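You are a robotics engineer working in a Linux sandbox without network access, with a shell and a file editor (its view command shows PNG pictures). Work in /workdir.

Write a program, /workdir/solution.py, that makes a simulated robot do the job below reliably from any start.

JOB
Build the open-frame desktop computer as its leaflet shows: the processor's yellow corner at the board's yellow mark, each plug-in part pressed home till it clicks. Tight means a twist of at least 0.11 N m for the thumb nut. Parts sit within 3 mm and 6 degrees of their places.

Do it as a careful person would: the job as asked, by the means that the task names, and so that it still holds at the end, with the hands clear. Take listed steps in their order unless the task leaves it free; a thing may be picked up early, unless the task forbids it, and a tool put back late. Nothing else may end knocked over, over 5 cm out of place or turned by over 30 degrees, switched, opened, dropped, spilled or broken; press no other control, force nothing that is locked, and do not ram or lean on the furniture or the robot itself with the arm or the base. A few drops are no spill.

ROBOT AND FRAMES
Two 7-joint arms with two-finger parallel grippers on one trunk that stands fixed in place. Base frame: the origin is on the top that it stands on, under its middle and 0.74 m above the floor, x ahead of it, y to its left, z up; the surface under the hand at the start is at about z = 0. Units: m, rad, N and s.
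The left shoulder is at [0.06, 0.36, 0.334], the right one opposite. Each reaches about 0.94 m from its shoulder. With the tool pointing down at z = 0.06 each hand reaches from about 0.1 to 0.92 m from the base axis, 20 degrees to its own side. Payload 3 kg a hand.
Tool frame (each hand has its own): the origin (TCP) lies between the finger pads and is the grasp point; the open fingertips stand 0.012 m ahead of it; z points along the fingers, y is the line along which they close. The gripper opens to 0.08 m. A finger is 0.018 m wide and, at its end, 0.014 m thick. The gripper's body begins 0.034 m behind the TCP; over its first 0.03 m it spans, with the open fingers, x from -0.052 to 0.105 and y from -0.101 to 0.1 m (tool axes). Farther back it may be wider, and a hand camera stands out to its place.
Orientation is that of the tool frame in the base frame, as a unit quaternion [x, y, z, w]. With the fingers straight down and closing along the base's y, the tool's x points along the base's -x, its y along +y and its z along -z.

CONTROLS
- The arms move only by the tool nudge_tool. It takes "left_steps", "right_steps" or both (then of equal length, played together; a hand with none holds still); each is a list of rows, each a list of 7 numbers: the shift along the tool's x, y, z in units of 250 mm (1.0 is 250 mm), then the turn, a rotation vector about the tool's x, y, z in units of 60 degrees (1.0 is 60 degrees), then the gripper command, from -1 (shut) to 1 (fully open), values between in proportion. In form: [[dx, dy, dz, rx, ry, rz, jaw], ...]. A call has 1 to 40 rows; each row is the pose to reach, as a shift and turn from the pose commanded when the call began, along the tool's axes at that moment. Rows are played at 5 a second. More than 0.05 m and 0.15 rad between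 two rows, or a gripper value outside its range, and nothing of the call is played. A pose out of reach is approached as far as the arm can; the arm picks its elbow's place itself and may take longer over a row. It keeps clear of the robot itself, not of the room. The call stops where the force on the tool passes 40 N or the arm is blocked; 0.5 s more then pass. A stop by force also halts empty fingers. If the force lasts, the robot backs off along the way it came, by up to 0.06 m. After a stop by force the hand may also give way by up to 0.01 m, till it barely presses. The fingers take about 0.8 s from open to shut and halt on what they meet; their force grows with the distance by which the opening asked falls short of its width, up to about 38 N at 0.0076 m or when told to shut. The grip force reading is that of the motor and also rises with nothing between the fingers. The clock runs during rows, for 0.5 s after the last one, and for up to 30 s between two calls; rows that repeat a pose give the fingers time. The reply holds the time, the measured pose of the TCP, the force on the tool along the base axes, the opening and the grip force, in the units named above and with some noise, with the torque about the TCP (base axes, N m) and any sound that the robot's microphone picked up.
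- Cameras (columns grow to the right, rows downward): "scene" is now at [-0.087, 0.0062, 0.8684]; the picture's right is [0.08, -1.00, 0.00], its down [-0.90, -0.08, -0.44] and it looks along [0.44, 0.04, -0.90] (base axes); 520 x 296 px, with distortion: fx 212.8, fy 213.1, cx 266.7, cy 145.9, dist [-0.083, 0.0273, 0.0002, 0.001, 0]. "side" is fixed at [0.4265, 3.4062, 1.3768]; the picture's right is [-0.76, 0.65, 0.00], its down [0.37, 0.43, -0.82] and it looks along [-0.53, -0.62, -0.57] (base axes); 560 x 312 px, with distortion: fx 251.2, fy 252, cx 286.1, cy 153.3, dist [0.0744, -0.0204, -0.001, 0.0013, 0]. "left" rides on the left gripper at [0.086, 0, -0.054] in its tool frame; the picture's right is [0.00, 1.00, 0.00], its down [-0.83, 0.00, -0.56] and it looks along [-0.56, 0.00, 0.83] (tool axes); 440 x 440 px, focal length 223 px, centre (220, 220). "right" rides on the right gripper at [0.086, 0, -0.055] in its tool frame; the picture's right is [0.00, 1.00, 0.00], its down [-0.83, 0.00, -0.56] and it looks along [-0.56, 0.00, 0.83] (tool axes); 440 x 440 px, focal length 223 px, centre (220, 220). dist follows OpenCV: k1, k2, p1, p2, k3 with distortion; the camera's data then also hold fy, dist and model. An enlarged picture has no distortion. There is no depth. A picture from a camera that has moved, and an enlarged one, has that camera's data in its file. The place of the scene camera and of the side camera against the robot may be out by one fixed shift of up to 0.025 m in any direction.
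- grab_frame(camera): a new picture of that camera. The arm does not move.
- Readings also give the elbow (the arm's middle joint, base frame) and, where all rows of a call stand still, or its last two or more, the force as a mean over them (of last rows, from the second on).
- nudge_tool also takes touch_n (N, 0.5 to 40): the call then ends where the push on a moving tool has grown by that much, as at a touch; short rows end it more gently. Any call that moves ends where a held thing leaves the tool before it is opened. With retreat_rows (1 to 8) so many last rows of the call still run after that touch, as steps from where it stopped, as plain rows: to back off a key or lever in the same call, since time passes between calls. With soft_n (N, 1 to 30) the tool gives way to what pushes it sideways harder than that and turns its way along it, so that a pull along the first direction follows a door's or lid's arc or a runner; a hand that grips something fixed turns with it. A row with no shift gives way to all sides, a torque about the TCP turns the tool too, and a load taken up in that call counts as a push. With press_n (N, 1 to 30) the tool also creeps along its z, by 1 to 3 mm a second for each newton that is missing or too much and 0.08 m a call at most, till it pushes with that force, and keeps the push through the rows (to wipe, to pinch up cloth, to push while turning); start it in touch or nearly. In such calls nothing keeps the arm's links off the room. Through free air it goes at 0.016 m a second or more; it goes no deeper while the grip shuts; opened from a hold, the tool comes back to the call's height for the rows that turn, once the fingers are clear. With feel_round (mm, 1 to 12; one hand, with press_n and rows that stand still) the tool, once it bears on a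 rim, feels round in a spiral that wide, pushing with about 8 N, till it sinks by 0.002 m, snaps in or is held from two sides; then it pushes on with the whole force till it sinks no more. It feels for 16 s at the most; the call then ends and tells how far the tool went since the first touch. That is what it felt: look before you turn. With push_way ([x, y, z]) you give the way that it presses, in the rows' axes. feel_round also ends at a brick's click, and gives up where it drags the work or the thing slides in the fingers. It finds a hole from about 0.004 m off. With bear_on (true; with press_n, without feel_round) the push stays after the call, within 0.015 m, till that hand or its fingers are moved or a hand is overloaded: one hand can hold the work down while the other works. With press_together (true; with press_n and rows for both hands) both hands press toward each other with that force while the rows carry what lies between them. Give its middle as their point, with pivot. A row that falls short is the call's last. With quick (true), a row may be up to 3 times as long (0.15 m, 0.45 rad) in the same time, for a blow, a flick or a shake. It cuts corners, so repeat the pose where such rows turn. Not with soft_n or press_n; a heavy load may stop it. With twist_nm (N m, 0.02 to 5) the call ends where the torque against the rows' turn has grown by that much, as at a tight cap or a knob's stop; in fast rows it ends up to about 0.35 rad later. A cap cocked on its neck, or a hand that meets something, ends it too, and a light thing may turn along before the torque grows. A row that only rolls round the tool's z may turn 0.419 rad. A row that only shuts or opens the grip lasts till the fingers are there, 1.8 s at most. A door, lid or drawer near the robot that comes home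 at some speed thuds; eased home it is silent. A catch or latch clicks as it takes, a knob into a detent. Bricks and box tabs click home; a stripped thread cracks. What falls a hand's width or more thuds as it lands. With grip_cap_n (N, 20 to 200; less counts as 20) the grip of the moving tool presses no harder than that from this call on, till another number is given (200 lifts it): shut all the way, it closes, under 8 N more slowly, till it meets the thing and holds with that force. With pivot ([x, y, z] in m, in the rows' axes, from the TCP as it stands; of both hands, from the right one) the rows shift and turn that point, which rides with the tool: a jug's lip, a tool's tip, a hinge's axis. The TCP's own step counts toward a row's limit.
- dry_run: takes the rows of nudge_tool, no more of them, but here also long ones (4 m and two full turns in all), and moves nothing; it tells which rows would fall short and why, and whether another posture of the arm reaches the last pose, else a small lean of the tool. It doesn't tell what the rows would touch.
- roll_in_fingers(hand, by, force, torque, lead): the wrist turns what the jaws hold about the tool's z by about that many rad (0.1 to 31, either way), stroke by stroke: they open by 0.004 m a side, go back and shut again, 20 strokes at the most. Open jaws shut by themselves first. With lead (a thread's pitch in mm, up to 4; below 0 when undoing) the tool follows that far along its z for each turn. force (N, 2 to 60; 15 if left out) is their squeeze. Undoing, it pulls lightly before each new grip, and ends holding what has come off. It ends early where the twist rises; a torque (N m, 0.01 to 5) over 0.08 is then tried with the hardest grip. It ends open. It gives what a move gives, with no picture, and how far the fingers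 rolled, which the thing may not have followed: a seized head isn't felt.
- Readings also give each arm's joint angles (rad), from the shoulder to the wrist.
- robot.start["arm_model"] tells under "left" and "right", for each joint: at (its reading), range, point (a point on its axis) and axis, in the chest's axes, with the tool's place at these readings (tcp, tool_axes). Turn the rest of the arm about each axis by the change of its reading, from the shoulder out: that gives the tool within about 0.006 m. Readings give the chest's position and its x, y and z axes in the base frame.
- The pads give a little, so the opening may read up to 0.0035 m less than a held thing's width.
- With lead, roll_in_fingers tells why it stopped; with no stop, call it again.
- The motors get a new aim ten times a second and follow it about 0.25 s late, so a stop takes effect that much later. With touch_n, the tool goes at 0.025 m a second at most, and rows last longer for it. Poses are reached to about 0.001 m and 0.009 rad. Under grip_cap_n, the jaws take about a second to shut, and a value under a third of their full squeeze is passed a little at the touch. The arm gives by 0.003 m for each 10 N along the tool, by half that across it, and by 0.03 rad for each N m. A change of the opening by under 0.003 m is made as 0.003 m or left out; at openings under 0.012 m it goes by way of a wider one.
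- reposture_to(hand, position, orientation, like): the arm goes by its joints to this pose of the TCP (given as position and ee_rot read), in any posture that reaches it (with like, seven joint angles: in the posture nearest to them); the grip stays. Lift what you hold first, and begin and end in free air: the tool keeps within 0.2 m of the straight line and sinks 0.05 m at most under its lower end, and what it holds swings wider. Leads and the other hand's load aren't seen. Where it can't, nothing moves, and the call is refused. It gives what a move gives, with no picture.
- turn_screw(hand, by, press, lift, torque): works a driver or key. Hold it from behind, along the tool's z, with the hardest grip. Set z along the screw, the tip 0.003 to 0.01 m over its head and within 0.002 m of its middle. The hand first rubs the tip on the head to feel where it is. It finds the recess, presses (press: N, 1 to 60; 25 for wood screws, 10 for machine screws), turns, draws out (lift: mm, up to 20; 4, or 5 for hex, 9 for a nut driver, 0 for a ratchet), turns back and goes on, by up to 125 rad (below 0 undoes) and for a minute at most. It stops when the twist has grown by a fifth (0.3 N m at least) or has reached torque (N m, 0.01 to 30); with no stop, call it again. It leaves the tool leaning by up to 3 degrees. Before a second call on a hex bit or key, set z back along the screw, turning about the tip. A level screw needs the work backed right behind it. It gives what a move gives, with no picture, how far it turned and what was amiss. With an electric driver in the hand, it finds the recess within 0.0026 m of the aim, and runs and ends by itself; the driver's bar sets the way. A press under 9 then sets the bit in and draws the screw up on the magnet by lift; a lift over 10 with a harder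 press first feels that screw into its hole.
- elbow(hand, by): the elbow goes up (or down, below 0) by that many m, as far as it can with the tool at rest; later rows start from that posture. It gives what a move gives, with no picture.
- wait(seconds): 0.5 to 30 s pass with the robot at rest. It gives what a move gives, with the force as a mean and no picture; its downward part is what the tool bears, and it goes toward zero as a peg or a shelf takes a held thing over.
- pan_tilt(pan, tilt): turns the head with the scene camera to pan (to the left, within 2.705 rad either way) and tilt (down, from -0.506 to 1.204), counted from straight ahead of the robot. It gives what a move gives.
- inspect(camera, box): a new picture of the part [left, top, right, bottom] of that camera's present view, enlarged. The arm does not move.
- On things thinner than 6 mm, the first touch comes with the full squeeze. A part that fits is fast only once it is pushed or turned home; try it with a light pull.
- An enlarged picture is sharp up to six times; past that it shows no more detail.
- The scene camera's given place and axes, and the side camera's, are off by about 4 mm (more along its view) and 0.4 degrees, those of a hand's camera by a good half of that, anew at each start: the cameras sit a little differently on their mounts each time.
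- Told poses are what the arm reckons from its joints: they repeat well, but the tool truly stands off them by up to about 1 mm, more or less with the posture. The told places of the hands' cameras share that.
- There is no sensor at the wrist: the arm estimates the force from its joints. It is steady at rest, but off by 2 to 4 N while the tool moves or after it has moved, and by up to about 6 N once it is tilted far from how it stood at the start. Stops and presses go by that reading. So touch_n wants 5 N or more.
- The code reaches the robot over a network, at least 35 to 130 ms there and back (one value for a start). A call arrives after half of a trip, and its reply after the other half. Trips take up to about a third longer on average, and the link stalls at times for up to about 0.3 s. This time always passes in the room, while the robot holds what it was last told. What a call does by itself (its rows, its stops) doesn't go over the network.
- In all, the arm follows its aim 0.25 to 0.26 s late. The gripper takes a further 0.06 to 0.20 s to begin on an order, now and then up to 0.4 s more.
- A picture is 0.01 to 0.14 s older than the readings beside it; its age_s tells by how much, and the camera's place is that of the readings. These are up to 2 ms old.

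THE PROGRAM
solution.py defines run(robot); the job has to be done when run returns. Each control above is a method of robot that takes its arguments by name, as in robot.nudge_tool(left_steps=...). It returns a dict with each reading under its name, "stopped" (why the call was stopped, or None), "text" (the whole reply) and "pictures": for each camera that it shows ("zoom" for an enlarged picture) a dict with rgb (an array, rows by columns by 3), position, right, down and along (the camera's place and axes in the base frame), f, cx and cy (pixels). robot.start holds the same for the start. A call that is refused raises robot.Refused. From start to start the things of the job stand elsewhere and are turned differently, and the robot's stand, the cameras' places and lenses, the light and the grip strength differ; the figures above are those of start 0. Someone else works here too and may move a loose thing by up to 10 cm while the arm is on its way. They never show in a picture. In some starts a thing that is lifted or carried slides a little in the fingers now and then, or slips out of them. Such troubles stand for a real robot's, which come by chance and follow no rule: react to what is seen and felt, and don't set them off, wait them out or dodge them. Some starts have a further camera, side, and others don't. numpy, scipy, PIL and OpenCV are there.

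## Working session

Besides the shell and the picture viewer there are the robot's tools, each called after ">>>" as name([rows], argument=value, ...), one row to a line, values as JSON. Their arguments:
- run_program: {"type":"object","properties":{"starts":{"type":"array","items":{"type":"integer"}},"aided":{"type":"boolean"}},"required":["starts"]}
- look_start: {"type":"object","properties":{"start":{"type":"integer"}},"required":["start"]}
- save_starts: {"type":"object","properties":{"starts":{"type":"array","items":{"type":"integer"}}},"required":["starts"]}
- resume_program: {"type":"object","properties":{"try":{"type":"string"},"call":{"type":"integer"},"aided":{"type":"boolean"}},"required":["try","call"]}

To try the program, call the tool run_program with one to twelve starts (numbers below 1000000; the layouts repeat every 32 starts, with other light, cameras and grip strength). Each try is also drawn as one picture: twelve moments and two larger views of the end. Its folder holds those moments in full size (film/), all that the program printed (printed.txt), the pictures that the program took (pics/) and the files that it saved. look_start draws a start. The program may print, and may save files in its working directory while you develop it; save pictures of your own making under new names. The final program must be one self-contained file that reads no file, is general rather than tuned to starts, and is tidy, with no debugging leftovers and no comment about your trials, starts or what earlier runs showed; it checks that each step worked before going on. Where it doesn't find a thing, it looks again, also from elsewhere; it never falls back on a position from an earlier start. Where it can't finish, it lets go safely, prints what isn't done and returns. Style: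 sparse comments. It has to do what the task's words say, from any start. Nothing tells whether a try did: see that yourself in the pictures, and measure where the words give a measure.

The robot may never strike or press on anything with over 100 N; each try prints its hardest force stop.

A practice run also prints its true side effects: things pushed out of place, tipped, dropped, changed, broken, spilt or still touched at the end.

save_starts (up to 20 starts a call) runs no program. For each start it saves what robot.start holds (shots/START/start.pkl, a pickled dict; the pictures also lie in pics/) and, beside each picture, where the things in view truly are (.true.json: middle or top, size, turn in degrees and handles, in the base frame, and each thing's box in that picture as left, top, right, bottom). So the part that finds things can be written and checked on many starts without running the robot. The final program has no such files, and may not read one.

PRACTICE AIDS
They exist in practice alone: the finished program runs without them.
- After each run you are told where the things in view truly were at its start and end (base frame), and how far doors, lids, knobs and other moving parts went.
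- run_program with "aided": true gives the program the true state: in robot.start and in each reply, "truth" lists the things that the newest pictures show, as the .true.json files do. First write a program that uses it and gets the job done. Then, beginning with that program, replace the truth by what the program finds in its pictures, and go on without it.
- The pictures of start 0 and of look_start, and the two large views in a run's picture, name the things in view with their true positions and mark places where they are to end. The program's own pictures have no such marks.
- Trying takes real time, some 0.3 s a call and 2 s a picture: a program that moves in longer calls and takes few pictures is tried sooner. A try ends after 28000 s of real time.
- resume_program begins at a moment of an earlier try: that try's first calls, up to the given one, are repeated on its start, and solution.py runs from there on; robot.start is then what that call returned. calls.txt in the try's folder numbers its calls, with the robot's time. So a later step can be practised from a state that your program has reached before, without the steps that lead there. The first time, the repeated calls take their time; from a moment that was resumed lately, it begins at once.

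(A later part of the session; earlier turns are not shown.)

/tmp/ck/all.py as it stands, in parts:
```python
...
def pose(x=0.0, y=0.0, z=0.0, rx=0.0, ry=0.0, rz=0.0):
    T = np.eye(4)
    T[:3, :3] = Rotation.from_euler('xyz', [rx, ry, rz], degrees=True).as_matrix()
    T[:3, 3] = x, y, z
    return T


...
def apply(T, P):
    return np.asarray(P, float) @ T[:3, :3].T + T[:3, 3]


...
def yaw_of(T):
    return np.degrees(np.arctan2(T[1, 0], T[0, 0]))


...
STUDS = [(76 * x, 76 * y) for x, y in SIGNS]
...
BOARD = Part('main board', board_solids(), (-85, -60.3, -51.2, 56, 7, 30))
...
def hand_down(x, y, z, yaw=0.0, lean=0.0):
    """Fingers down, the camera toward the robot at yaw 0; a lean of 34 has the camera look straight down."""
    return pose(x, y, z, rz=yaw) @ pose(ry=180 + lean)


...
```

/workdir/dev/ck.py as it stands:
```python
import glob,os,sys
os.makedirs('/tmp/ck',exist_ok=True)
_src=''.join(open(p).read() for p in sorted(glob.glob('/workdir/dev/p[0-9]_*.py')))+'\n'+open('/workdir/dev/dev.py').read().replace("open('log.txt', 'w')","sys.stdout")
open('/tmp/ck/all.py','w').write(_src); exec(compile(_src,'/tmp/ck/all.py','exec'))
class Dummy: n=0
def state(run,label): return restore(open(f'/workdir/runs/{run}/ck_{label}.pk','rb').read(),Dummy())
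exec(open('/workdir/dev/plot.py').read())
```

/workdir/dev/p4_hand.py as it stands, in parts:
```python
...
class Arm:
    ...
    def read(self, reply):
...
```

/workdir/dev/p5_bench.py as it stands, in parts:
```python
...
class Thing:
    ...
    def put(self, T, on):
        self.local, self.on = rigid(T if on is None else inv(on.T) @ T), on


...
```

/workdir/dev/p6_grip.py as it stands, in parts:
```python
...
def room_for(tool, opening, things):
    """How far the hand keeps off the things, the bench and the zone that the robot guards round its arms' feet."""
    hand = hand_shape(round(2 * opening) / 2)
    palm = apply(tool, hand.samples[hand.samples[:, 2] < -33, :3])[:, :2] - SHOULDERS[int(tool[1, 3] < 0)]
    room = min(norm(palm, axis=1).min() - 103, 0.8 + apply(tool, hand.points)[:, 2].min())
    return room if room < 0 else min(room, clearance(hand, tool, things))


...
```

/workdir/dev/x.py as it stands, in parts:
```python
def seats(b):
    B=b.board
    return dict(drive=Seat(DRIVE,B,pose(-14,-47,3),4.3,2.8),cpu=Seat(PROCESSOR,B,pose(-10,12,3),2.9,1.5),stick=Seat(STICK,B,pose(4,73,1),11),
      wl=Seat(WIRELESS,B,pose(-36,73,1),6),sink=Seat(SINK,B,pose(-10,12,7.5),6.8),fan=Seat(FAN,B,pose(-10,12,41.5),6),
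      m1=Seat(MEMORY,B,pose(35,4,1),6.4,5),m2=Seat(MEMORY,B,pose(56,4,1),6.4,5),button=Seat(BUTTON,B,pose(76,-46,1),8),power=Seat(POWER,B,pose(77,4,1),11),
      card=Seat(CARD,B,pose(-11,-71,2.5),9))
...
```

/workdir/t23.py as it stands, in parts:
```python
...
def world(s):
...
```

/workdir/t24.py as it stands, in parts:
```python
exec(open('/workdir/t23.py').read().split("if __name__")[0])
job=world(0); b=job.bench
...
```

```bash
cd /workdir
cat > t42.py <<'EOF'
import sys,time; sys.argv=sys.argv[:1]
src=open('/workdir/t23.py').read(); exec(src[:src.index('def log')])
def runs(mask,angles):
    out=[];a=None
    for m,x in zip(list(mask)+[0],list(angles)+[angles[-1]+2]):
        if m and a is None: a=x
        if not m and a is not None: out.append((int(a),int(x-2))); a=None
    return out
job=world(0); b=job.bench
for seat in job.seats[:5]:
    th=[t for t in b.things if t.part is seat.part and not t.fitted][0]; th.put(seat.T,None); th.fitted=True
things=[(BOARD.shape,job.seats[4].T)]
angles=np.arange(-90,90,2)
for k in (0,1,2):
    seat=job.seats[4]; P=apply(seat.T,(*STUDS[k],0)); y0=yaw_of(seat.T)
    for opening,h,lean in (19.5,16.5,0),(18,16.5,0),(17,16.5,0),(18,17.5,0),(18,16.5,12),(18,16.5,-12):
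        out=[]
        for aside in (-5,-3,0,3,5):
            out.append((aside,runs([room_for(hand_down(*P[:2],P[2]+h-12,y0+a,lean)@pose(aside,0,-12),opening,things)>0.4 for a in angles],angles)))
        print(k,opening,h,lean,out)
EOF
OMP_NUM_THREADS=1 python3 t42.py
```

```text
0 19.5 16.5 0 [(-5, []), (-3, [(50, 52)]), (0, [(44, 64)]), (3, [(36, 72)]), (5, [(32, 78)])]
0 18 16.5 0 [(-5, []), (-3, [(50, 52)]), (0, [(44, 64)]), (3, [(36, 72)]), (5, [(32, 78)])]
0 17 16.5 0 [(-5, []), (-3, [(50, 52)]), (0, [(44, 64)]), (3, [(36, 72)]), (5, [(32, 78)])]
0 18 17.5 0 [(-5, []), (-3, [(50, 54)]), (0, [(44, 64)]), (3, [(36, 72)]), (5, [(32, 78)])]
0 18 16.5 12 [(-5, []), (-3, []), (0, [(58, 58)]), (3, [(50, 68)]), (5, [(44, 74)])]
0 18 16.5 -12 [(-5, []), (-3, [(48, 56)]), (0, [(38, 64)]), (3, [(30, 74)]), (5, [(26, 80)])]
1 19.5 16.5 0 [(-5, [(-90, -80), (70, 88)]), (-3, [(-90, -80), (70, 88)]), (0, [(-90, -52), (62, 64), (68, 88)]), (3, [(-90, -44), (70, 88)]), (5, [(-90, -38), (76, 88)])]
1 18 16.5 0 [(-5, [(-90, -76), (66, 88)]), (-3, [(-90, -74), (66, 88)]), (0, [(-90, -52), (62, 88)]), (3, [(-90, -44), (70, 88)]), (5, [(-90, -38), (76, 88)])]
1 17 16.5 0 [(-5, [(-90, -74), (64, 88)]), (-3, [(-90, -68), (-64, -62), (56, 60), (64, 88)]), (0, [(-90, -52), (62, 88)]), (3, [(-90, -44), (70, 88)]), (5, [(-90, -38), (76, 88)])]
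1 18 17.5 0 [(-5, [(-90, -74), (66, 88)]), (-3, [(-90, -68), (-62, -62), (58, 58), (66, 88)]), (0, [(-90, -52), (62, 88)]), (3, [(-90, -44), (70, 88)]), (5, [(-90, -38), (76, 88)])]
1 18 16.5 12 [(-5, [(-86, -84), (70, 88)]), (-3, [(-90, -80), (70, 88)]), (0, [(-90, -76), (-70, -70), (60, 62), (66, 66), (70, 88)]), (3, [(-90, -60), (68, 88)]), (5, [(-90, -54), (72, 88)])]
1 18 16.5 -12 [(-5, [(-90, -68), (64, 88)]), (-3, [(-90, -58), (68, 88)]), (0, [(-90, -48), (76, 88)]), (3, [(-90, -40), (86, 88)]), (5, [(-90, -36)])]
2 19.5 16.5 0 [(-5, [(-90, -26)]), (-3, [(-90, -32), (88, 88)]), (0, [(-90, -40), (80, 88)]), (3, [(-90, -48), (72, 88)]), (5, [(-88, -54), (66, 88)])]
2 18 16.5 0 [(-5, [(-90, -26)]), (-3, [(-90, -32), (88, 88)]), (0, [(-90, -40), (80, 88)]), (3, [(-90, -48), (72, 88)]), (5, [(-88, -54), (66, 88)])]
2 17 16.5 0 [(-5, [(-90, -26)]), (-3, [(-90, -32), (88, 88)]), (0, [(-90, -40), (80, 88)]), (3, [(-90, -48), (72, 88)]), (5, [(-88, -54), (66, 88)])]
2 18 17.5 0 [(-5, [(-90, -26)]), (-3, [(-90, -32), (88, 88)]), (0, [(-90, -40), (80, 88)]), (3, [(-90, -48), (72, 88)]), (5, [(-88, -54), (66, 88)])]
2 18 16.5 12 [(-5, [(-90, -26)]), (-3, [(-90, -30)]), (0, [(-90, -38), (82, 88)]), (3, [(-90, -48), (74, 88)]), (5, [(-88, -52), (68, 88)])]
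2 18 16.5 -12 [(-5, [(-90, -28)]), (-3, [(-90, -34), (86, 88)]), (0, [(-90, -42), (78, 88)]), (3, [(-90, -52), (70, 88)]), (5, [(-84, -58), (64, 88)])]
```

```bash
cd /workdir && wc -l dev/*.py && cat dev/p7_job.py
```

```text
    53 dev/arm1.py
     7 dev/ck.py
    10 dev/dbg.py
    64 dev/dev.py
    23 dev/e1.py
    18 dev/e2.py
     8 dev/ed.py
    35 dev/kin0.py
    36 dev/lib0.py
    13 dev/m1.py
    12 dev/m2.py
    15 dev/m3.py
     9 dev/m4.py
    11 dev/m5.py
    31 dev/m6.py
    72 dev/m7.py
    34 dev/m8.py
    36 dev/m9.py
   132 dev/off.py
    90 dev/p0_base.py
   323 dev/p1_fit.py
   165 dev/p2_find.py
   140 dev/p2_parts.py
   151 dev/p2_stray.py
   185 dev/p3_arm.py
   274 dev/p4_hand.py
   251 dev/p5_bench.py
   279 dev/p6_grip.py
   679 dev/p7_job.py
    16 dev/plot.py
    25 dev/x.py
  3197 total
# ---------------------------------------------------------------- the job

# Where else to try, along and across the hand, when a part rests on the rim of its seat.
ASIDE = [(0, 0), (1.3, 0), (-1.3, 0), (0, 1.2), (0, -1.2), (2.6, 0), (-2.6, 0)]


def leaning(thing, angle, heading):
    """The thing's pose tipped by that angle, its lowest point staying level."""
    axis = pose(rz=heading)[:3, 1]
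    T = pose(*thing.middle) @ twist(np.r_[0, 0, 0, angle * axis]) @ pose(*-thing.middle) @ thing.T
    return shifted(T, z=thing.points[:, 2].min() - apply(T, thing.part.shape.points)[:, 2].min())


class Job:
    def __init__(self, robot):
        self.robot, self.bench, self.seats, self.doubts = robot, Bench(robot), [], []
        self.at_hand, self.missing, self.moves = None, None, 0

    def list_seats(self):
        frame, board = self.bench.frame, self.bench.board
        self.seats = [
            *(Seat(SPACER, frame, (x, y, 12), 26) for x, y in STUDS), Seat(BOARD, frame, (0, 0, 29), 12.2),
            *(Seat(NUT, board, (x, y, 0), 9.2) for x, y in STUDS),
            Seat(DRIVE, board, (-14, -47, 3), 4.3, 2.8), Seat(PROCESSOR, board, (-10, 12, 3), 2.9, 3.2),
            Seat(STICK, board, (4, 73, 2.5), 9.5), Seat(WIRELESS, board, (-36, 73, 1.5), 5.5),
            Seat(SINK, board, (-10, 12, 7.3), 7), Seat(FAN, board, (-10, 12, 41.8), 5.6),
            Seat(MEMORY, board, (35, 4, 2), 5.4, 3.8), Seat(MEMORY, board, (56, 4, 2), 5.4, 3.8),
            Seat(BUTTON, board, (76, -46, 1.5), 7.5), Seat(POWER, board, (77, 4, 2), 10), Seat(CARD, board, (-11, -71, 2.5), 9)]

    def build(self):
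        while self.seats:
            self.fill(self.seats[0])
            checkpoint(self, len(self.seats) - 1, self.seats.pop(0))  #dbg
            continue  #dbg
            del self.seats[0]

    def fill(self, seat):
        bench, troubles = self.bench, 0
        bench.refused, bench.barren, self.moves = [], [], 0
        for _ in range(14):
            try:
                self.recover()
                loose = [thing for thing in bench.things if thing.part is seat.part and not thing.fitted]
                self.at_hand = thing = min(loose, key=lambda t: gap(t.T, seat.T)[0]) if loose else bench.seek(seat.part)
                if self.fell_in(thing, seat) or self.set_in(self.take(thing, seat), seat):
                    return self.note_fitted(thing, seat)
            except Lost:
                self.write_off(seat)
            except Trouble as trouble:  #dbg
                log('TROUBLE', trouble)  #dbg
                troubles += 1  #dbg
                if troubles > 2:  #dbg
                    raise  #dbg
                bench.refused = []  #dbg
                if not any(arm.held for arm in bench.arms):  #dbg
                    self.write_off(seat)  #dbg
            except Trouble:
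                troubles += 1
                if troubles > 2:
                    raise
                bench.refused = []
                if not any(arm.held for arm in bench.arms):
                    self.write_off(seat)
        raise Trouble(f'the {seat.part.name} would not go in')

    def write_off(self, seat):
        """Forgets where the part at hand is, and notes where to look for it."""
        lost = self.at_hand
        if lost in self.bench.things and not lost.fitted:
            log('LOST', lost.part.name, show(lost.T))  #dbg
            self.bench.things.remove(lost)
            hints = [lost.T]
            if isinstance(lost.on, Arm):
                hints = [T for T in (lost.origin, seat.T) if norm((lost.T - T)[:2, 3]) < 12 and T[2, 3] > 6]
            elif lost.doubtful:
                self.bench.barren.append(lost.middle)
            self.missing = lost.part, lost.middle, hints

    def recover(self):
        for arm in self.bench.arms:
            if arm.held:
                self.put_down(arm)
        if self.missing:
            for arm in self.bench.arms:
                arm.rise()
            self.bench.seek(*self.missing)
            self.missing = None

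    def note_fitted(self, thing, seat):
        thing.put(seat.T, seat.base)
        thing.fitted = True
        if seat.part is BOARD:
            thing.put(thing.T, None)
            self.bench.board = thing
            self.bench.frame.put(self.bench.frame.T, thing)
            for other in self.seats[1:]:
                other.base = thing

    def fell_in(self, thing, seat):
        """A part that has dropped into its seat needs no more than a press."""
        clicks = self.bench.clicks
        for T in equals(seat.part, seat.T):
            off = untwist(inv(T) @ thing.T)
            if thing.part is SPACER and norm(thing.middle - apply(T, SPACER.shape.middle)) < 4 and abs(thing.T[2, 2]) > 0.98:
                return True
            if thing.part is not NUT and np.abs(off[:2]).max() < 1.6 and off[2] < seat.mouth - 0.8 and norm(off[3:]) < 4:
                seat.local = inv(seat.base.T) @ T
                thing.put(T, None)
                if seat.clicks:
                    self.press(thing)
                return self.bench.clicks > clicks or not seat.clicks
        return False

    # ---- looking closely

    def viewpoint(self, arm, tool, height):
        """Goes to a place above and beside the pose that is `height` short of the tool's."""
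        self.bench.use(arm)
        q = arm.posture(tool, arm.space(hands=False), False)[1]
        if q is None:
            return False
        space, options = arm.space(), []
        for k, (x, y) in enumerate([(-60, 0), (-35, 40), (-35, -40), (0, 50), (0, -50), (45, 0), (0, 0)]):
            free, above, angles = arm.lifted(tool @ pose(x, y, -height), q, space, 20, -tool[:3, 2])
            options.append((min(free, 15) - k / 2, above, angles))
            if free > 14:
                break
        free, above, q = max(options, key=lambda option: option[0])
        return np.isfinite(free) and arm.go(above, q)

    def come_near(self, arm, goal):
        return arm.glide(goal @ pose(z=min(0.0, (inv(goal) @ arm.aim)[2, 3])), goal)

    def locate(self, thing, views, reach, leans=(), spins=1):
        """Corrects the pose of a part from pictures; it may have tipped by any of `leans`."""
        part, shape, middle = thing.part, thing.part.shape, thing.middle
        self.bench.dress(views, thing)
        spin = 0 if part.turns == 0 and abs(thing.T[2, 2]) > 0.9 else min(4.0, 150 / part.radius)
        axes, shifts = pose(*middle), grid((reach, reach, 1.5), 1.5)

        def best(poses, loose):
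            guesses = [turned(T, middle, rz=k * spin) for T in poses for k in (range(-spins, spins + 1) if spin else (0,))]
            free = (3, 3, 3, 4, 4, spin) if loose else (3, 3, 1, 0.3, 0.3, spin)
            return search(shape, guesses, views, shifts, free, 'table', 1.5, axes, 3 + 3 * loose)

        askew = np.abs(thing.T[2, :3]).max() < 0.999 and (part.turns or abs(thing.T[2, 2]) > 0.04)
        fit = best([thing.T], askew)
        if leans and fit.score < 0.75:
            tipped = best([leaning(thing, angle, heading) for angle in leans for heading in range(0, 360, 45)], True)
            log('  tipped', tipped.score, show(tipped.T), 'plain', fit.score)  #dbg
            fit = tipped if tipped.score > fit.score + 0.1 else fit
        if part in (PROCESSOR, BUTTON) and thing.on is None:
            fits = [fit] + [search(shape, [fit.T @ turn], views, grid((3, 3, 0), 1.5), (3, 3, 1, 0.3, 0.3, 2), 'table', 1.5, axes)
                            for turn in part.rivals]
            log('  rivals', [(round(f.score, 2), round(off_colour(shape, f.T, views), 2)) for f in fits])  #dbg
            fit = max(fits, key=lambda option: option.score - off_colour(shape, option.T, views) + 0.02 * (option is fit))
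        log('locate', part.name, fit.score, round(off_colour(shape, fit.T, views), 2), show(fit.T), 'moved', untwist(inv(axes) @ fit.T @ inv(thing.T) @ axes))  #dbg
        dump('loc', self.robot, views, shape, thing.T, fit.T)  #dbg
        if fit.score > 0.35:
            thing.put(fit.T, thing.on)
        return fit.score > 0.35

    def regard(self, arm):
        """Corrects the pose of the held part, which may have slid down or swung in the fingers."""
        thing = arm.held
        views = self.bench.dress([arm.frame_on(np.vstack([thing.points, thing.points + 6 * DOWN]), 5)], thing)
        shape, T, long = thing.part.shape, thing.T, thing.part.radius > 35
        tilt = min(0.5, (thing.part.radius / 60) ** 2)
        fit = refine(shape, T, views, (0.6, 0.4, 0.3, tilt, tilt, tilt), 'any', arm.T)
        down = unit(DOWN - DOWN @ arm.T[:3, 1] * arm.T[:3, 1])
        slides = np.outer(np.arange(-1, max(1.0, self.depth(arm)), 0.5), down)
        for swings, shifts, free in [(range(-8, 9, 2) if long else [0], slides, (0.4, 0.4, 2, tilt, 2 if long else tilt, tilt)),
                                     (range(-42, 43, 3), grid((12, 0, 12), 1) @ arm.T[:3, :3].T, (2, 0.4, 2, tilt, 3, tilt))]:
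            slid = search(shape, [arm.T @ pose(ry=angle) @ thing.local for angle in swings], views, shifts, free, 'any', 1, arm.T, 6)
            log('regard', thing.part.name, fit.score, untwist(inv(arm.T) @ fit.T @ inv(thing.local))[[0, 1, 2, 4]], slid.score, untwist(inv(arm.T) @ slid.T @ inv(thing.local))[[0, 1, 2, 4]], 'SLID' * int(slid.score > fit.score + 0.1))  #dbg
            fit = slid if slid.score > fit.score + 0.1 else fit
            if fit.score > 0.35:
                break
        dump('held', self.robot, views, shape, T, fit.T)  #dbg
        if fit.score < 0.28:
            self.put_down(arm)
        thing.put(fit.T, arm)

    def depth(self, arm):
        """How far the fingertips reach past the held part's near face."""
        part, local = arm.held.part, arm.held.local
        line = apply(inv(local), [(x, 0, z) for z in np.arange(-22, 12, 0.5) for x in (-7, 0, 7)])
        within = ((line > part.body[:, 0]) & (line < part.body[:, 1])).all(1)
        return 34 - within.argmax() // 3 * 0.5 if within.any() else 0.0

    # ---- taking

    def plan(self, thing, seat, attempt):
        """Direct, by way of the other hand, or first to a roomier place, whichever is easiest."""
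        planner = Planner(self.bench, thing)
        plan, least = planner.direct(seat), planner.least(seat, *self.bench.arms)
        if plan.cost > least + 8:
            plan = min(plan, planner.relayed(seat), key=lambda option: option.cost)
        excess = plan.cost - least - 5.5 * (plan.second is not None)
        allowed = 5 + 6 * self.moves + 8 * (thing.on is not None) - 3 * max(0, attempt - 2)
        if excess > allowed:
            rough = planner.rough()
            log('excess', excess, allowed, 'rough', rough.cost)  #dbg
            plan = rough if rough.cost + allowed - 3 < excess else plan
        return plan

    def take(self, thing, seat):
        self.at_hand = thing
        for attempt in range(9):
            plan = self.plan(thing, seat, attempt)
            if plan.arm is None:
                break
            arm, grip = plan.arm, plan.grip
            log('plan', thing.part.name, plan.cost, arm.side, 'grip', show(grip.T), 'depth', grip.depth, 'open', plan.opening, show(plan.tool), plan.second and show(plan.second.T))  #dbg
            thing.put(plan.tool @ inv(grip.T), thing.on)
            if self.grasp(arm, thing, grip, plan.opening):
                arm.move(shifted(arm.aim, z=30), touch_n=25)
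                arm.rise()
                if grip.rough:
                    self.moves += 1
                    self.put_down(arm)
                self.regard(arm)
                return arm if plan.second is None else self.hand_over(arm, seat)
        if seat is self.seats[0] and not thing.doubtful:
            self.make_room(thing)
        raise Trouble(f'no grip on the {thing.part.name}')

    def make_room(self, thing):
        """Lays aside the loose part that keeps the hand from the thing."""
        loose = [other for other in self.bench.things if other is not thing and other.part.body is not None and not other.fitted]
        loose.sort(key=lambda other: other.part.shape.distance(apply(inv(other.T), thing.points)).min())
        self.bench.refused = []
        for other in loose[:3]:
            if Planner(self.bench, thing, without=[other]).rough().arm:
                log('MAKE ROOM', other.part.name)  #dbg
                self.put_down(self.take(other, next(seat for seat in self.seats[::-1] if seat.part is other.part)), thing)

    def examine(self, arm, thing, grip, opening):
        """Looks at the thing and its neighbours from two places; tells whether the grip still suits."""
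        planned, back = thing.T @ grip.T, grip.depth + 18
        leans = (7, 14, 21) if thing.part in (PROCESSOR, CARD) and thing.on is None else ()
        views = [arm.frame_on(thing.points, 14)]
        if not (self.locate(thing, views, 9, leans) or self.locate(thing, views, 12, (), 4)):
            if thing.on is self.bench.holder and self.bench.find_base(thing.on) > 4:
                return False
            raise Lost
        thing.doubtful = False
        for other in self.bench.things:
            if (other is not thing and other.on is None and other.part is not FOOTING and other.part is not REST
                    and clearance(hand_shape(round(opening)), planned, [(other.part.shape, other.T)]) < 5 and other.part.radius < 100):
                self.locate(other, [arm.frame_on(other.points, 10)], 4.5)
        tool = thing.T @ grip.T
        if not near(tool, planned, 20, 14):
            return False
        if not self.come_near(arm, tool @ pose(z=-back)):
            self.bench.refused.append((arm, tool))
            return False
        if not self.locate(thing, views + [arm.frame_on(thing.points, 8)], 3):
            raise Lost
        tool = thing.T @ grip.T
        log('room', room_for(tool, opening, self.bench.standing(thing)))  #dbg
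        if thing.on is arm.other and between(arm.other.grip, grip) < -1:
            return False
        return near(tool, planned, 20, 14) and room_for(tool, opening, self.bench.standing(thing)) > -0.3

    def grasp(self, arm, thing, grip, opening):
        arm.open_to(max(opening, 50))
        if self.viewpoint(arm, thing.T @ grip.T, grip.depth + 18):
            if not self.examine(arm, thing, grip, opening):
                return False
            tool = thing.T @ grip.T
< truncated lines 305-416 >
...arm.held, seat.base
        for _ in range(3):
            planner = Planner(self.bench, thing, 2.0)
            cost, rise, tool = planner.easiest(arm, planner.endings(arm.grip, seat))
            if tool is None or planner.refusals(arm, tool) and cost > planner.least(seat, arm.other) + 2:
                break
            seat.local = inv(base.T) @ tool @ thing.local
            points, before = apply(seat.T, thing.part.shape.points), thing.local
            if not self.viewpoint(arm, tool, seat.mouth + 24):
                self.bench.refused.append((arm, tool))
                continue
            views = [arm.frame_on(points, 45)]
            if not self.find_seat(seat, views):
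                self.bench.find_base(base)
                continue
            self.regard(arm)
            if not self.come_near(arm, self.tool_at(arm, seat, seat.mouth + 16)):
                self.bench.refused.append((arm, tool))
                continue
            self.find_seat(seat, views + [arm.frame_on(points, 45)])
            if thing.part in (SPACER, NUT):
                self.find_stud(arm, seat)
            self.regard(arm)
            if doubtful or thing.part in (MEMORY, CARD):
                self.side_look(arm, seat)
            if near(before, thing.local, 5, 3):
                log('rise', rise, 'depth', self.depth(arm))  #dbg
                return rise
        self.put_down(arm)

    def find_seat(self, seat, views):
        base = seat.base
        self.bench.dress(views, base)
        fit = search(base.part.shape, [base.T], views, grid((6, 6, 0), 1.5), (3, 3, 1, 0, 0, 1), 'table', 1.5, pose(*seat.T[:3, 3]))
        log('base', fit.score, (fit.T @ seat.local - seat.T)[:3, 3], show(fit.T)[[0, 1, 2, 5]])  #dbg
        dump('base', self.robot, views, base.part.shape, base.T, fit.T)  #dbg
        if fit.score > 0.25:
            base.put(fit.T, base.on)
        return fit.score > 0.25

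    def side_look(self, arm, seat):
        """The other hand looks from the side how the held part stands over its seat."""
        other, thing, base, space, options = arm.other, arm.held, seat.base, arm.other.space(), []
        target = apply(seat.T, (0, 0, seat.mouth + 15))
        for side, aside, (far, high) in itertools.product((90, -90), (0, -25, 25), ((290, 170), (250, 130), (360, 220))):
            heading = yaw_of(arm.T) + side + aside
            tool = hand_down(*apply(pose(*target, rz=heading), (far - 86, 0, high - 54)), heading + 180, -8)
            cost, q = other.posture(tool, space, True, False)
            options.append((cost + abs(aside) / 25, tool, q))
        cost, tool, q = min(options, key=lambda option: option[0])
        log('side look', cost, show(tool))  #dbg
        if q is None or not other.go(tool, q):
            return
        other.open_to(80)
        views = self.bench.dress([other.frame_on(np.vstack([thing.points, target - (0, 0, 30)]), 30)], base)
        fit = search(base.part.shape, [base.T], views, grid((4, 4, 0), 1), (2, 2, 1, 0, 0, 0.5), 'table', 1, pose(*target))
        dump('sideb', self.robot, views, base.part.shape, base.T, fit.T)  #dbg
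        log('  base', fit.score, (fit.T @ seat.local - seat.T)[:3, 3])  #dbg
        if fit.score > 0.25:
            views[0].T = base.T @ inv(fit.T) @ views[0].T
            guesses = [arm.T @ pose(ry=angle) @ thing.local for angle in range(-6, 7, 2)]
            fit = search(thing.part.shape, guesses, self.bench.dress(views, thing), grid((5, 0, 5), 1) @ arm.T[:3, :3].T,
                         (2, 0.05, 2, 0.05, 2, 0.05), 'any', 1, arm.T)
            dump('side', self.robot, views, thing.part.shape, thing.T, fit.T)  #dbg
            log('  part', fit.score, untwist(inv(arm.T) @ fit.T @ inv(thing.local))[[0, 1, 2, 4]])  #dbg
            if fit.score > 0.4:
                thing.put(fit.T, arm)

    def find_stud(self, arm, seat):
        tip = shifted(seat.T, z=seat.mouth - 9.2)
        views = self.bench.dress([arm.frame_on(apply(tip, STUD.shape.points), 8)], self.bench.frame)
        fit = search(STUD.shape, [tip], views, grid((2, 2, 0), 0.25), (1, 1, 0, 0, 0, 0), 'any', 0.25)
        log('stud', fit.score, (fit.T - tip)[:2, 3])  #dbg
        dump('stud', self.robot, views, STUD.shape, tip, fit.T)  #dbg
        if fit.score > 0.45:
            seat.local = seat.local @ inv(tip) @ fit.T

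    def tool_at(self, arm, seat, rise):
        return shifted(seat.T, z=rise) @ inv(arm.held.local)

    def height(self, arm, seat):
        return arm.held.T[2, 3] - seat.T[2, 3]

    def set_in(self, arm, seat):
        """Sets the held part in and lets it go; tells whether it is home."""
        thing, clicks = arm.held, self.bench.clicks
        for attempt in range(4):
            rise = self.align(arm, seat, attempt > 0)
            if self.lower(arm, seat, rise, attempt > 1):
                break
        else:
            self.put_down(arm)
        if seat.part is NUT:
            return self.screw_down(arm, seat)
        self.ease(arm, 2.0 * seat.clicks)
        arm.open_to(loosened(arm.width + 1))
        thing.put(seat.T, seat.base)
        arm.move(shifted(arm.aim, z=30), step=8)
        arm.rise()
        if self.bench.clicks > clicks:
            return True
        if rise and not self.sits(arm, thing, seat):
            return False
        if seat.clicks:
            self.press(thing)
        return self.bench.clicks > clicks or not seat.clicks

    def lower(self, arm, seat, rise, firm):
        """Lowers the held part to `rise` above its seat, or into it; feels about if it rests on the rim."""
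        clicks = self.bench.clicks
        arm.move(self.tool_at(arm, seat, seat.mouth + 8), step=8)
        for x, y in ASIDE:
            def at(height):
                return self.tool_at(arm, seat, height) @ pose(x, y)
            arm.move(at(seat.mouth + 3), step=4, touch_n=10)
            rest, level, hard = arm.force[2], arm.moment, False
            if arm.balked or not arm.move(at(rise or -3.5), step=2, touch_n=7) and arm.balked and self.height(arm, seat) > seat.mouth - 2.5:
                self.bench.refused.append((arm, at(0)))
                break
            log('lowered', x, y, untwist(inv(seat.T) @ arm.held.T)[:3], arm.force[2] - rest)  #dbg
            if rise:
                if self.height(arm, seat) < rise + 1.2:
                    return True
            elif not seat.clicks:
                if self.height(arm, seat) < (6.8 if seat.part is NUT else 3.5):
                    return True
            else:
                inside = self.height(arm, seat) < seat.mouth - 2.5
                self.push(arm, rest, 12, clicks, level)
                hard = firm or self.height(arm, seat) < seat.mouth - 2
                if hard:
                    self.push(arm, rest, 24 if inside else 32, clicks)
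                log('pushed', untwist(inv(seat.T) @ arm.held.T)[:3])  #dbg
                if self.bench.clicks > clicks or inside:
                    return True
            arm.move(at(seat.mouth + 4), step=4)
            if hard:
                break
        arm.move(self.tool_at(arm, seat, seat.mouth + 20), step=8)
        return False

    def push(self, arm, rest, most, clicks, level=None):
        """Pushes down by steps until it clicks, the force has grown from `rest` by `most` or the moment has left `level`."""
        for _ in range(20):
            log('push', arm.T[2, 3], arm.force[2] - rest, 0 if level is None else (arm.moment - level) @ arm.T[:3, 1])  #dbg
            lopsided = level is not None and abs((arm.moment - level) @ arm.T[:3, 1]) > 0.42
            if self.bench.clicks > clicks or arm.force[2] - rest > most or lopsided or not arm.move(shifted(arm.aim, z=-1.5), step=1):
                break

    def ease(self, arm, short=0.0):
        """Takes the push off the hand, all but `short` of the way that the arm has given."""
        arm.move(shifted(arm.aim, z=max(0.0, arm.T[2, 3] - arm.aim[2, 3] - short)))

    def sits(self, arm, thing, seat):
        """Looks from above whether a part that was let go lies within its seat."""
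        arm.open_to(max(arm.jaw, 50))
        if not self.viewpoint(arm, arm.aim @ pose(z=(inv(arm.aim) @ thing.T)[2, 3] - thing.part.body[2, 1]), 30):
            return True
        views = [arm.frame_on(thing.points, 20)]
        self.find_seat(seat, views)
        if not self.locate(thing, views, 4.5):
            raise Lost
        off = untwist(inv(seat.T) @ thing.T)
        log('sits', off)  #dbg
        return np.abs(off[:2]).max() < 1.3 and abs(off[5]) < 3

    def press(self, thing):
        """Presses on the part's top with shut fingers."""
        planner = Planner(self.bench, thing)
        top = apply(thing.T, (0, 0, thing.part.body[2, 1] + 12))
        tools = [hand_down(*top, yaw_of(thing.T) + yaw) for yaw in range(0, 360, 90)]
        options = [(tightness(room_for(tool, 0, planner.things)), None, tool) for tool in tools]
        (_, _, tool), arm = min(((planner.easiest(arm, options), arm) for arm in self.bench.arms),
                                key=lambda pair: pair[0][0] + 0.002 * gap(pair[1].T, thing.T)[0])
        if tool is not None and self.viewpoint(arm, tool, 25):
            arm.open_to(0)
            self.come_near(arm, shifted(tool, z=25))
            arm.move(shifted(tool, z=10), step=8)
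            rest, clicks = arm.force[2], self.bench.clicks
            arm.move(shifted(tool, z=-3), step=2, touch_n=6)
            self.push(arm, rest, 33, clicks)
            log('pressed', arm.T[2, 3] - tool[2, 3], self.bench.clicks - clicks)  #dbg
            arm.move(shifted(tool, z=25), step=8)
            arm.rise()

    # ---- the thumb nuts

    def rolls(self, arm, tool, nut):
        """The hand's poses along one stroke, and its angle. In a short stroke the fingers may slip on the nut's flats
        before it is tight; holding it off the pads' middle makes room for a longer one."""
        planner, space, limits, options = Planner(self.bench, nut), arm.space(), [], []
        least = min(0.0, space.clearance(arm.q, False)[0] - 3)
        for way in -4, 4:
            reached, q = 0, arm.q
            for angle in way * np.arange(1, 15):
                (q,), (solved,) = arm.chain.solve(tool @ pose(rz=angle), [q], rounds=6)
                if not solved or space.clearance(q, False)[0] < least:
                    break
                reached = angle
            limits.append(reached)
        for aside, start in itertools.product((0, -2, 2, -4, 4), (0, -6, 6)):
            low, high = np.clip(start + planner.arc(tool @ pose(rz=start), aside), *limits)
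            options.append((min(high - low, 46) - abs(aside) - abs(start) / 10, aside, low, max(high - low, 10)))
        _, aside, low, span = max(options)
        log('arc', aside, low, span, limits, show(tool))  #dbg
        angles = np.linspace(low, low + span, int(span / (8.4 if aside else 23.5)) + 2)
        return [tool @ pose(rz=angle) @ pose(aside) for angle in angles], span

    def screw_down(self, arm, seat):
        """Turns the nut by strokes until it resists and comes down no farther; tells whether its thread took.
        A nut that slides right down the stud is the wrong way up."""
        nut, squeeze = arm.held, arm.squeeze
        rolls, span = self.rolls(arm, screwing(arm.aim, seat), nut)
        self.ease(arm)
        arm.open_to(NUT_OPENING)
        nut.put(shifted(seat.T, z=4.3), seat.base)
        arm.move(rolls[0])
        first, down, turned_by = self.nut_height(arm, nut), 0.0, 0.0
        if first < seat.T[2, 3] + 2:
            log('NUT UPSIDE DOWN', first - seat.T[2, 3])  #dbg
            nut.put(seat.T @ overturned(NUT), seat.base)
            turned_by = np.inf
        while down < 3.2 and turned_by < (3600 if down > 0.7 else 1200):
            if turned_by == 0 or down < 0.3 and turned_by > 400:
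                for _ in range(int(200 / span) + 1):
                    arm.move(rolls[0] @ pose(z=-0.5))
                    arm.open_to(0)
                    arm.move(rolls[-1] @ pose(z=0.7))
                    arm.open_to(NUT_OPENING)
                arm.move(rolls[0])
            turned_by += self.strokes(arm, rolls, span, 150)
            down = first - self.nut_height(arm, nut)
            log('strokes', turned_by, down)  #dbg
        if down > 0.7 and not any(self.tighten(arm, nut, rolls, span, squeeze) for _ in range(4)):
            self.doubts.append('a thumb nut did not come tight')
        log('nut end', first - self.nut_height(arm, nut), first - seat.T[2, 3], 'N', squeeze, 't', self.robot.t)  #dbg
        arm.move(shifted(arm.aim, z=35), step=8)
        arm.rise()
        return down > 0.7

    def strokes(self, arm, rolls, span, angle):
        """Turns by at least that angle, and tells by how much."""
        stroke = [(T, 0) for T in rolls + rolls[-1:]] + [(T, NUT_OPENING) for T in rolls[::-1] + rolls[:1]]
        count = 40 // len(stroke)
        calls = int(np.ceil(angle / (count * span)))
        for _ in range(calls):
            if not arm.play(stroke * count):
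                arm.open_to(NUT_OPENING)
                arm.move(rolls[0])
        return calls * count * span

    def tighten(self, arm, nut, rolls, span, squeeze):
        """Turns until the nut resists, then on with the fingers slipping; tells whether it stood fast meanwhile."""
        stops = []
        while len(stops) * span < 700 and sum(stops[-5:]) < 3:
            arm.open_to(0)
            stops.append(not arm.move(rolls[-1], twist_nm=0.007 * squeeze))
            arm.open_to(NUT_OPENING)
            arm.move(rolls[0])
        before = self.nut_height(arm, nut)
        self.strokes(arm, rolls, span, 400)
        sunk = before - self.nut_height(arm, nut)
        log('tighten', ''.join('.X'[s] for s in stops), sunk)  #dbg
        return sum(stops[-5:]) >= 3 and sunk < 0.35

    def nut_height(self, arm, nut):
        views = self.bench.dress([arm.frame_on(nut.points, 10)], nut)
        fit = search(NUT.shape, [nut.T], views, grid((0, 1, 5), 0.5) @ arm.T[:3, :3].T, (0.1, 1, 2, 0, 0, 0), 'any', 0.5, arm.T)
        log('  nut seen', fit.score, (fit.T - nut.T)[:3, 3])  #dbg
        return fit.T[2, 3]

    def withdraw(self):
        for arm in self.bench.arms:
            if arm.held:
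                with contextlib.suppress(Lost, Trouble):
                    self.put_down(arm)
                if arm.held and arm.width < 0.7:
                    self.bench.things.remove(arm.held)
        for arm in self.bench.arms:
            with contextlib.suppress(Lost, Trouble):
                arm.park()


def run(robot):
    job = Job(robot)
    try:
        job.bench.overview()
        job.bench.survey()
        job.list_seats()
        job.build()
    except (Trouble, robot.Refused) as trouble:
        undone = ', '.join(seat.part.name for seat in job.seats) or 'every step'
        print(f'Stopped: {trouble}. Not done: {undone}.')
    for doubt in job.doubts:
        print(f'Not done: {doubt}.')
    job.withdraw()
```

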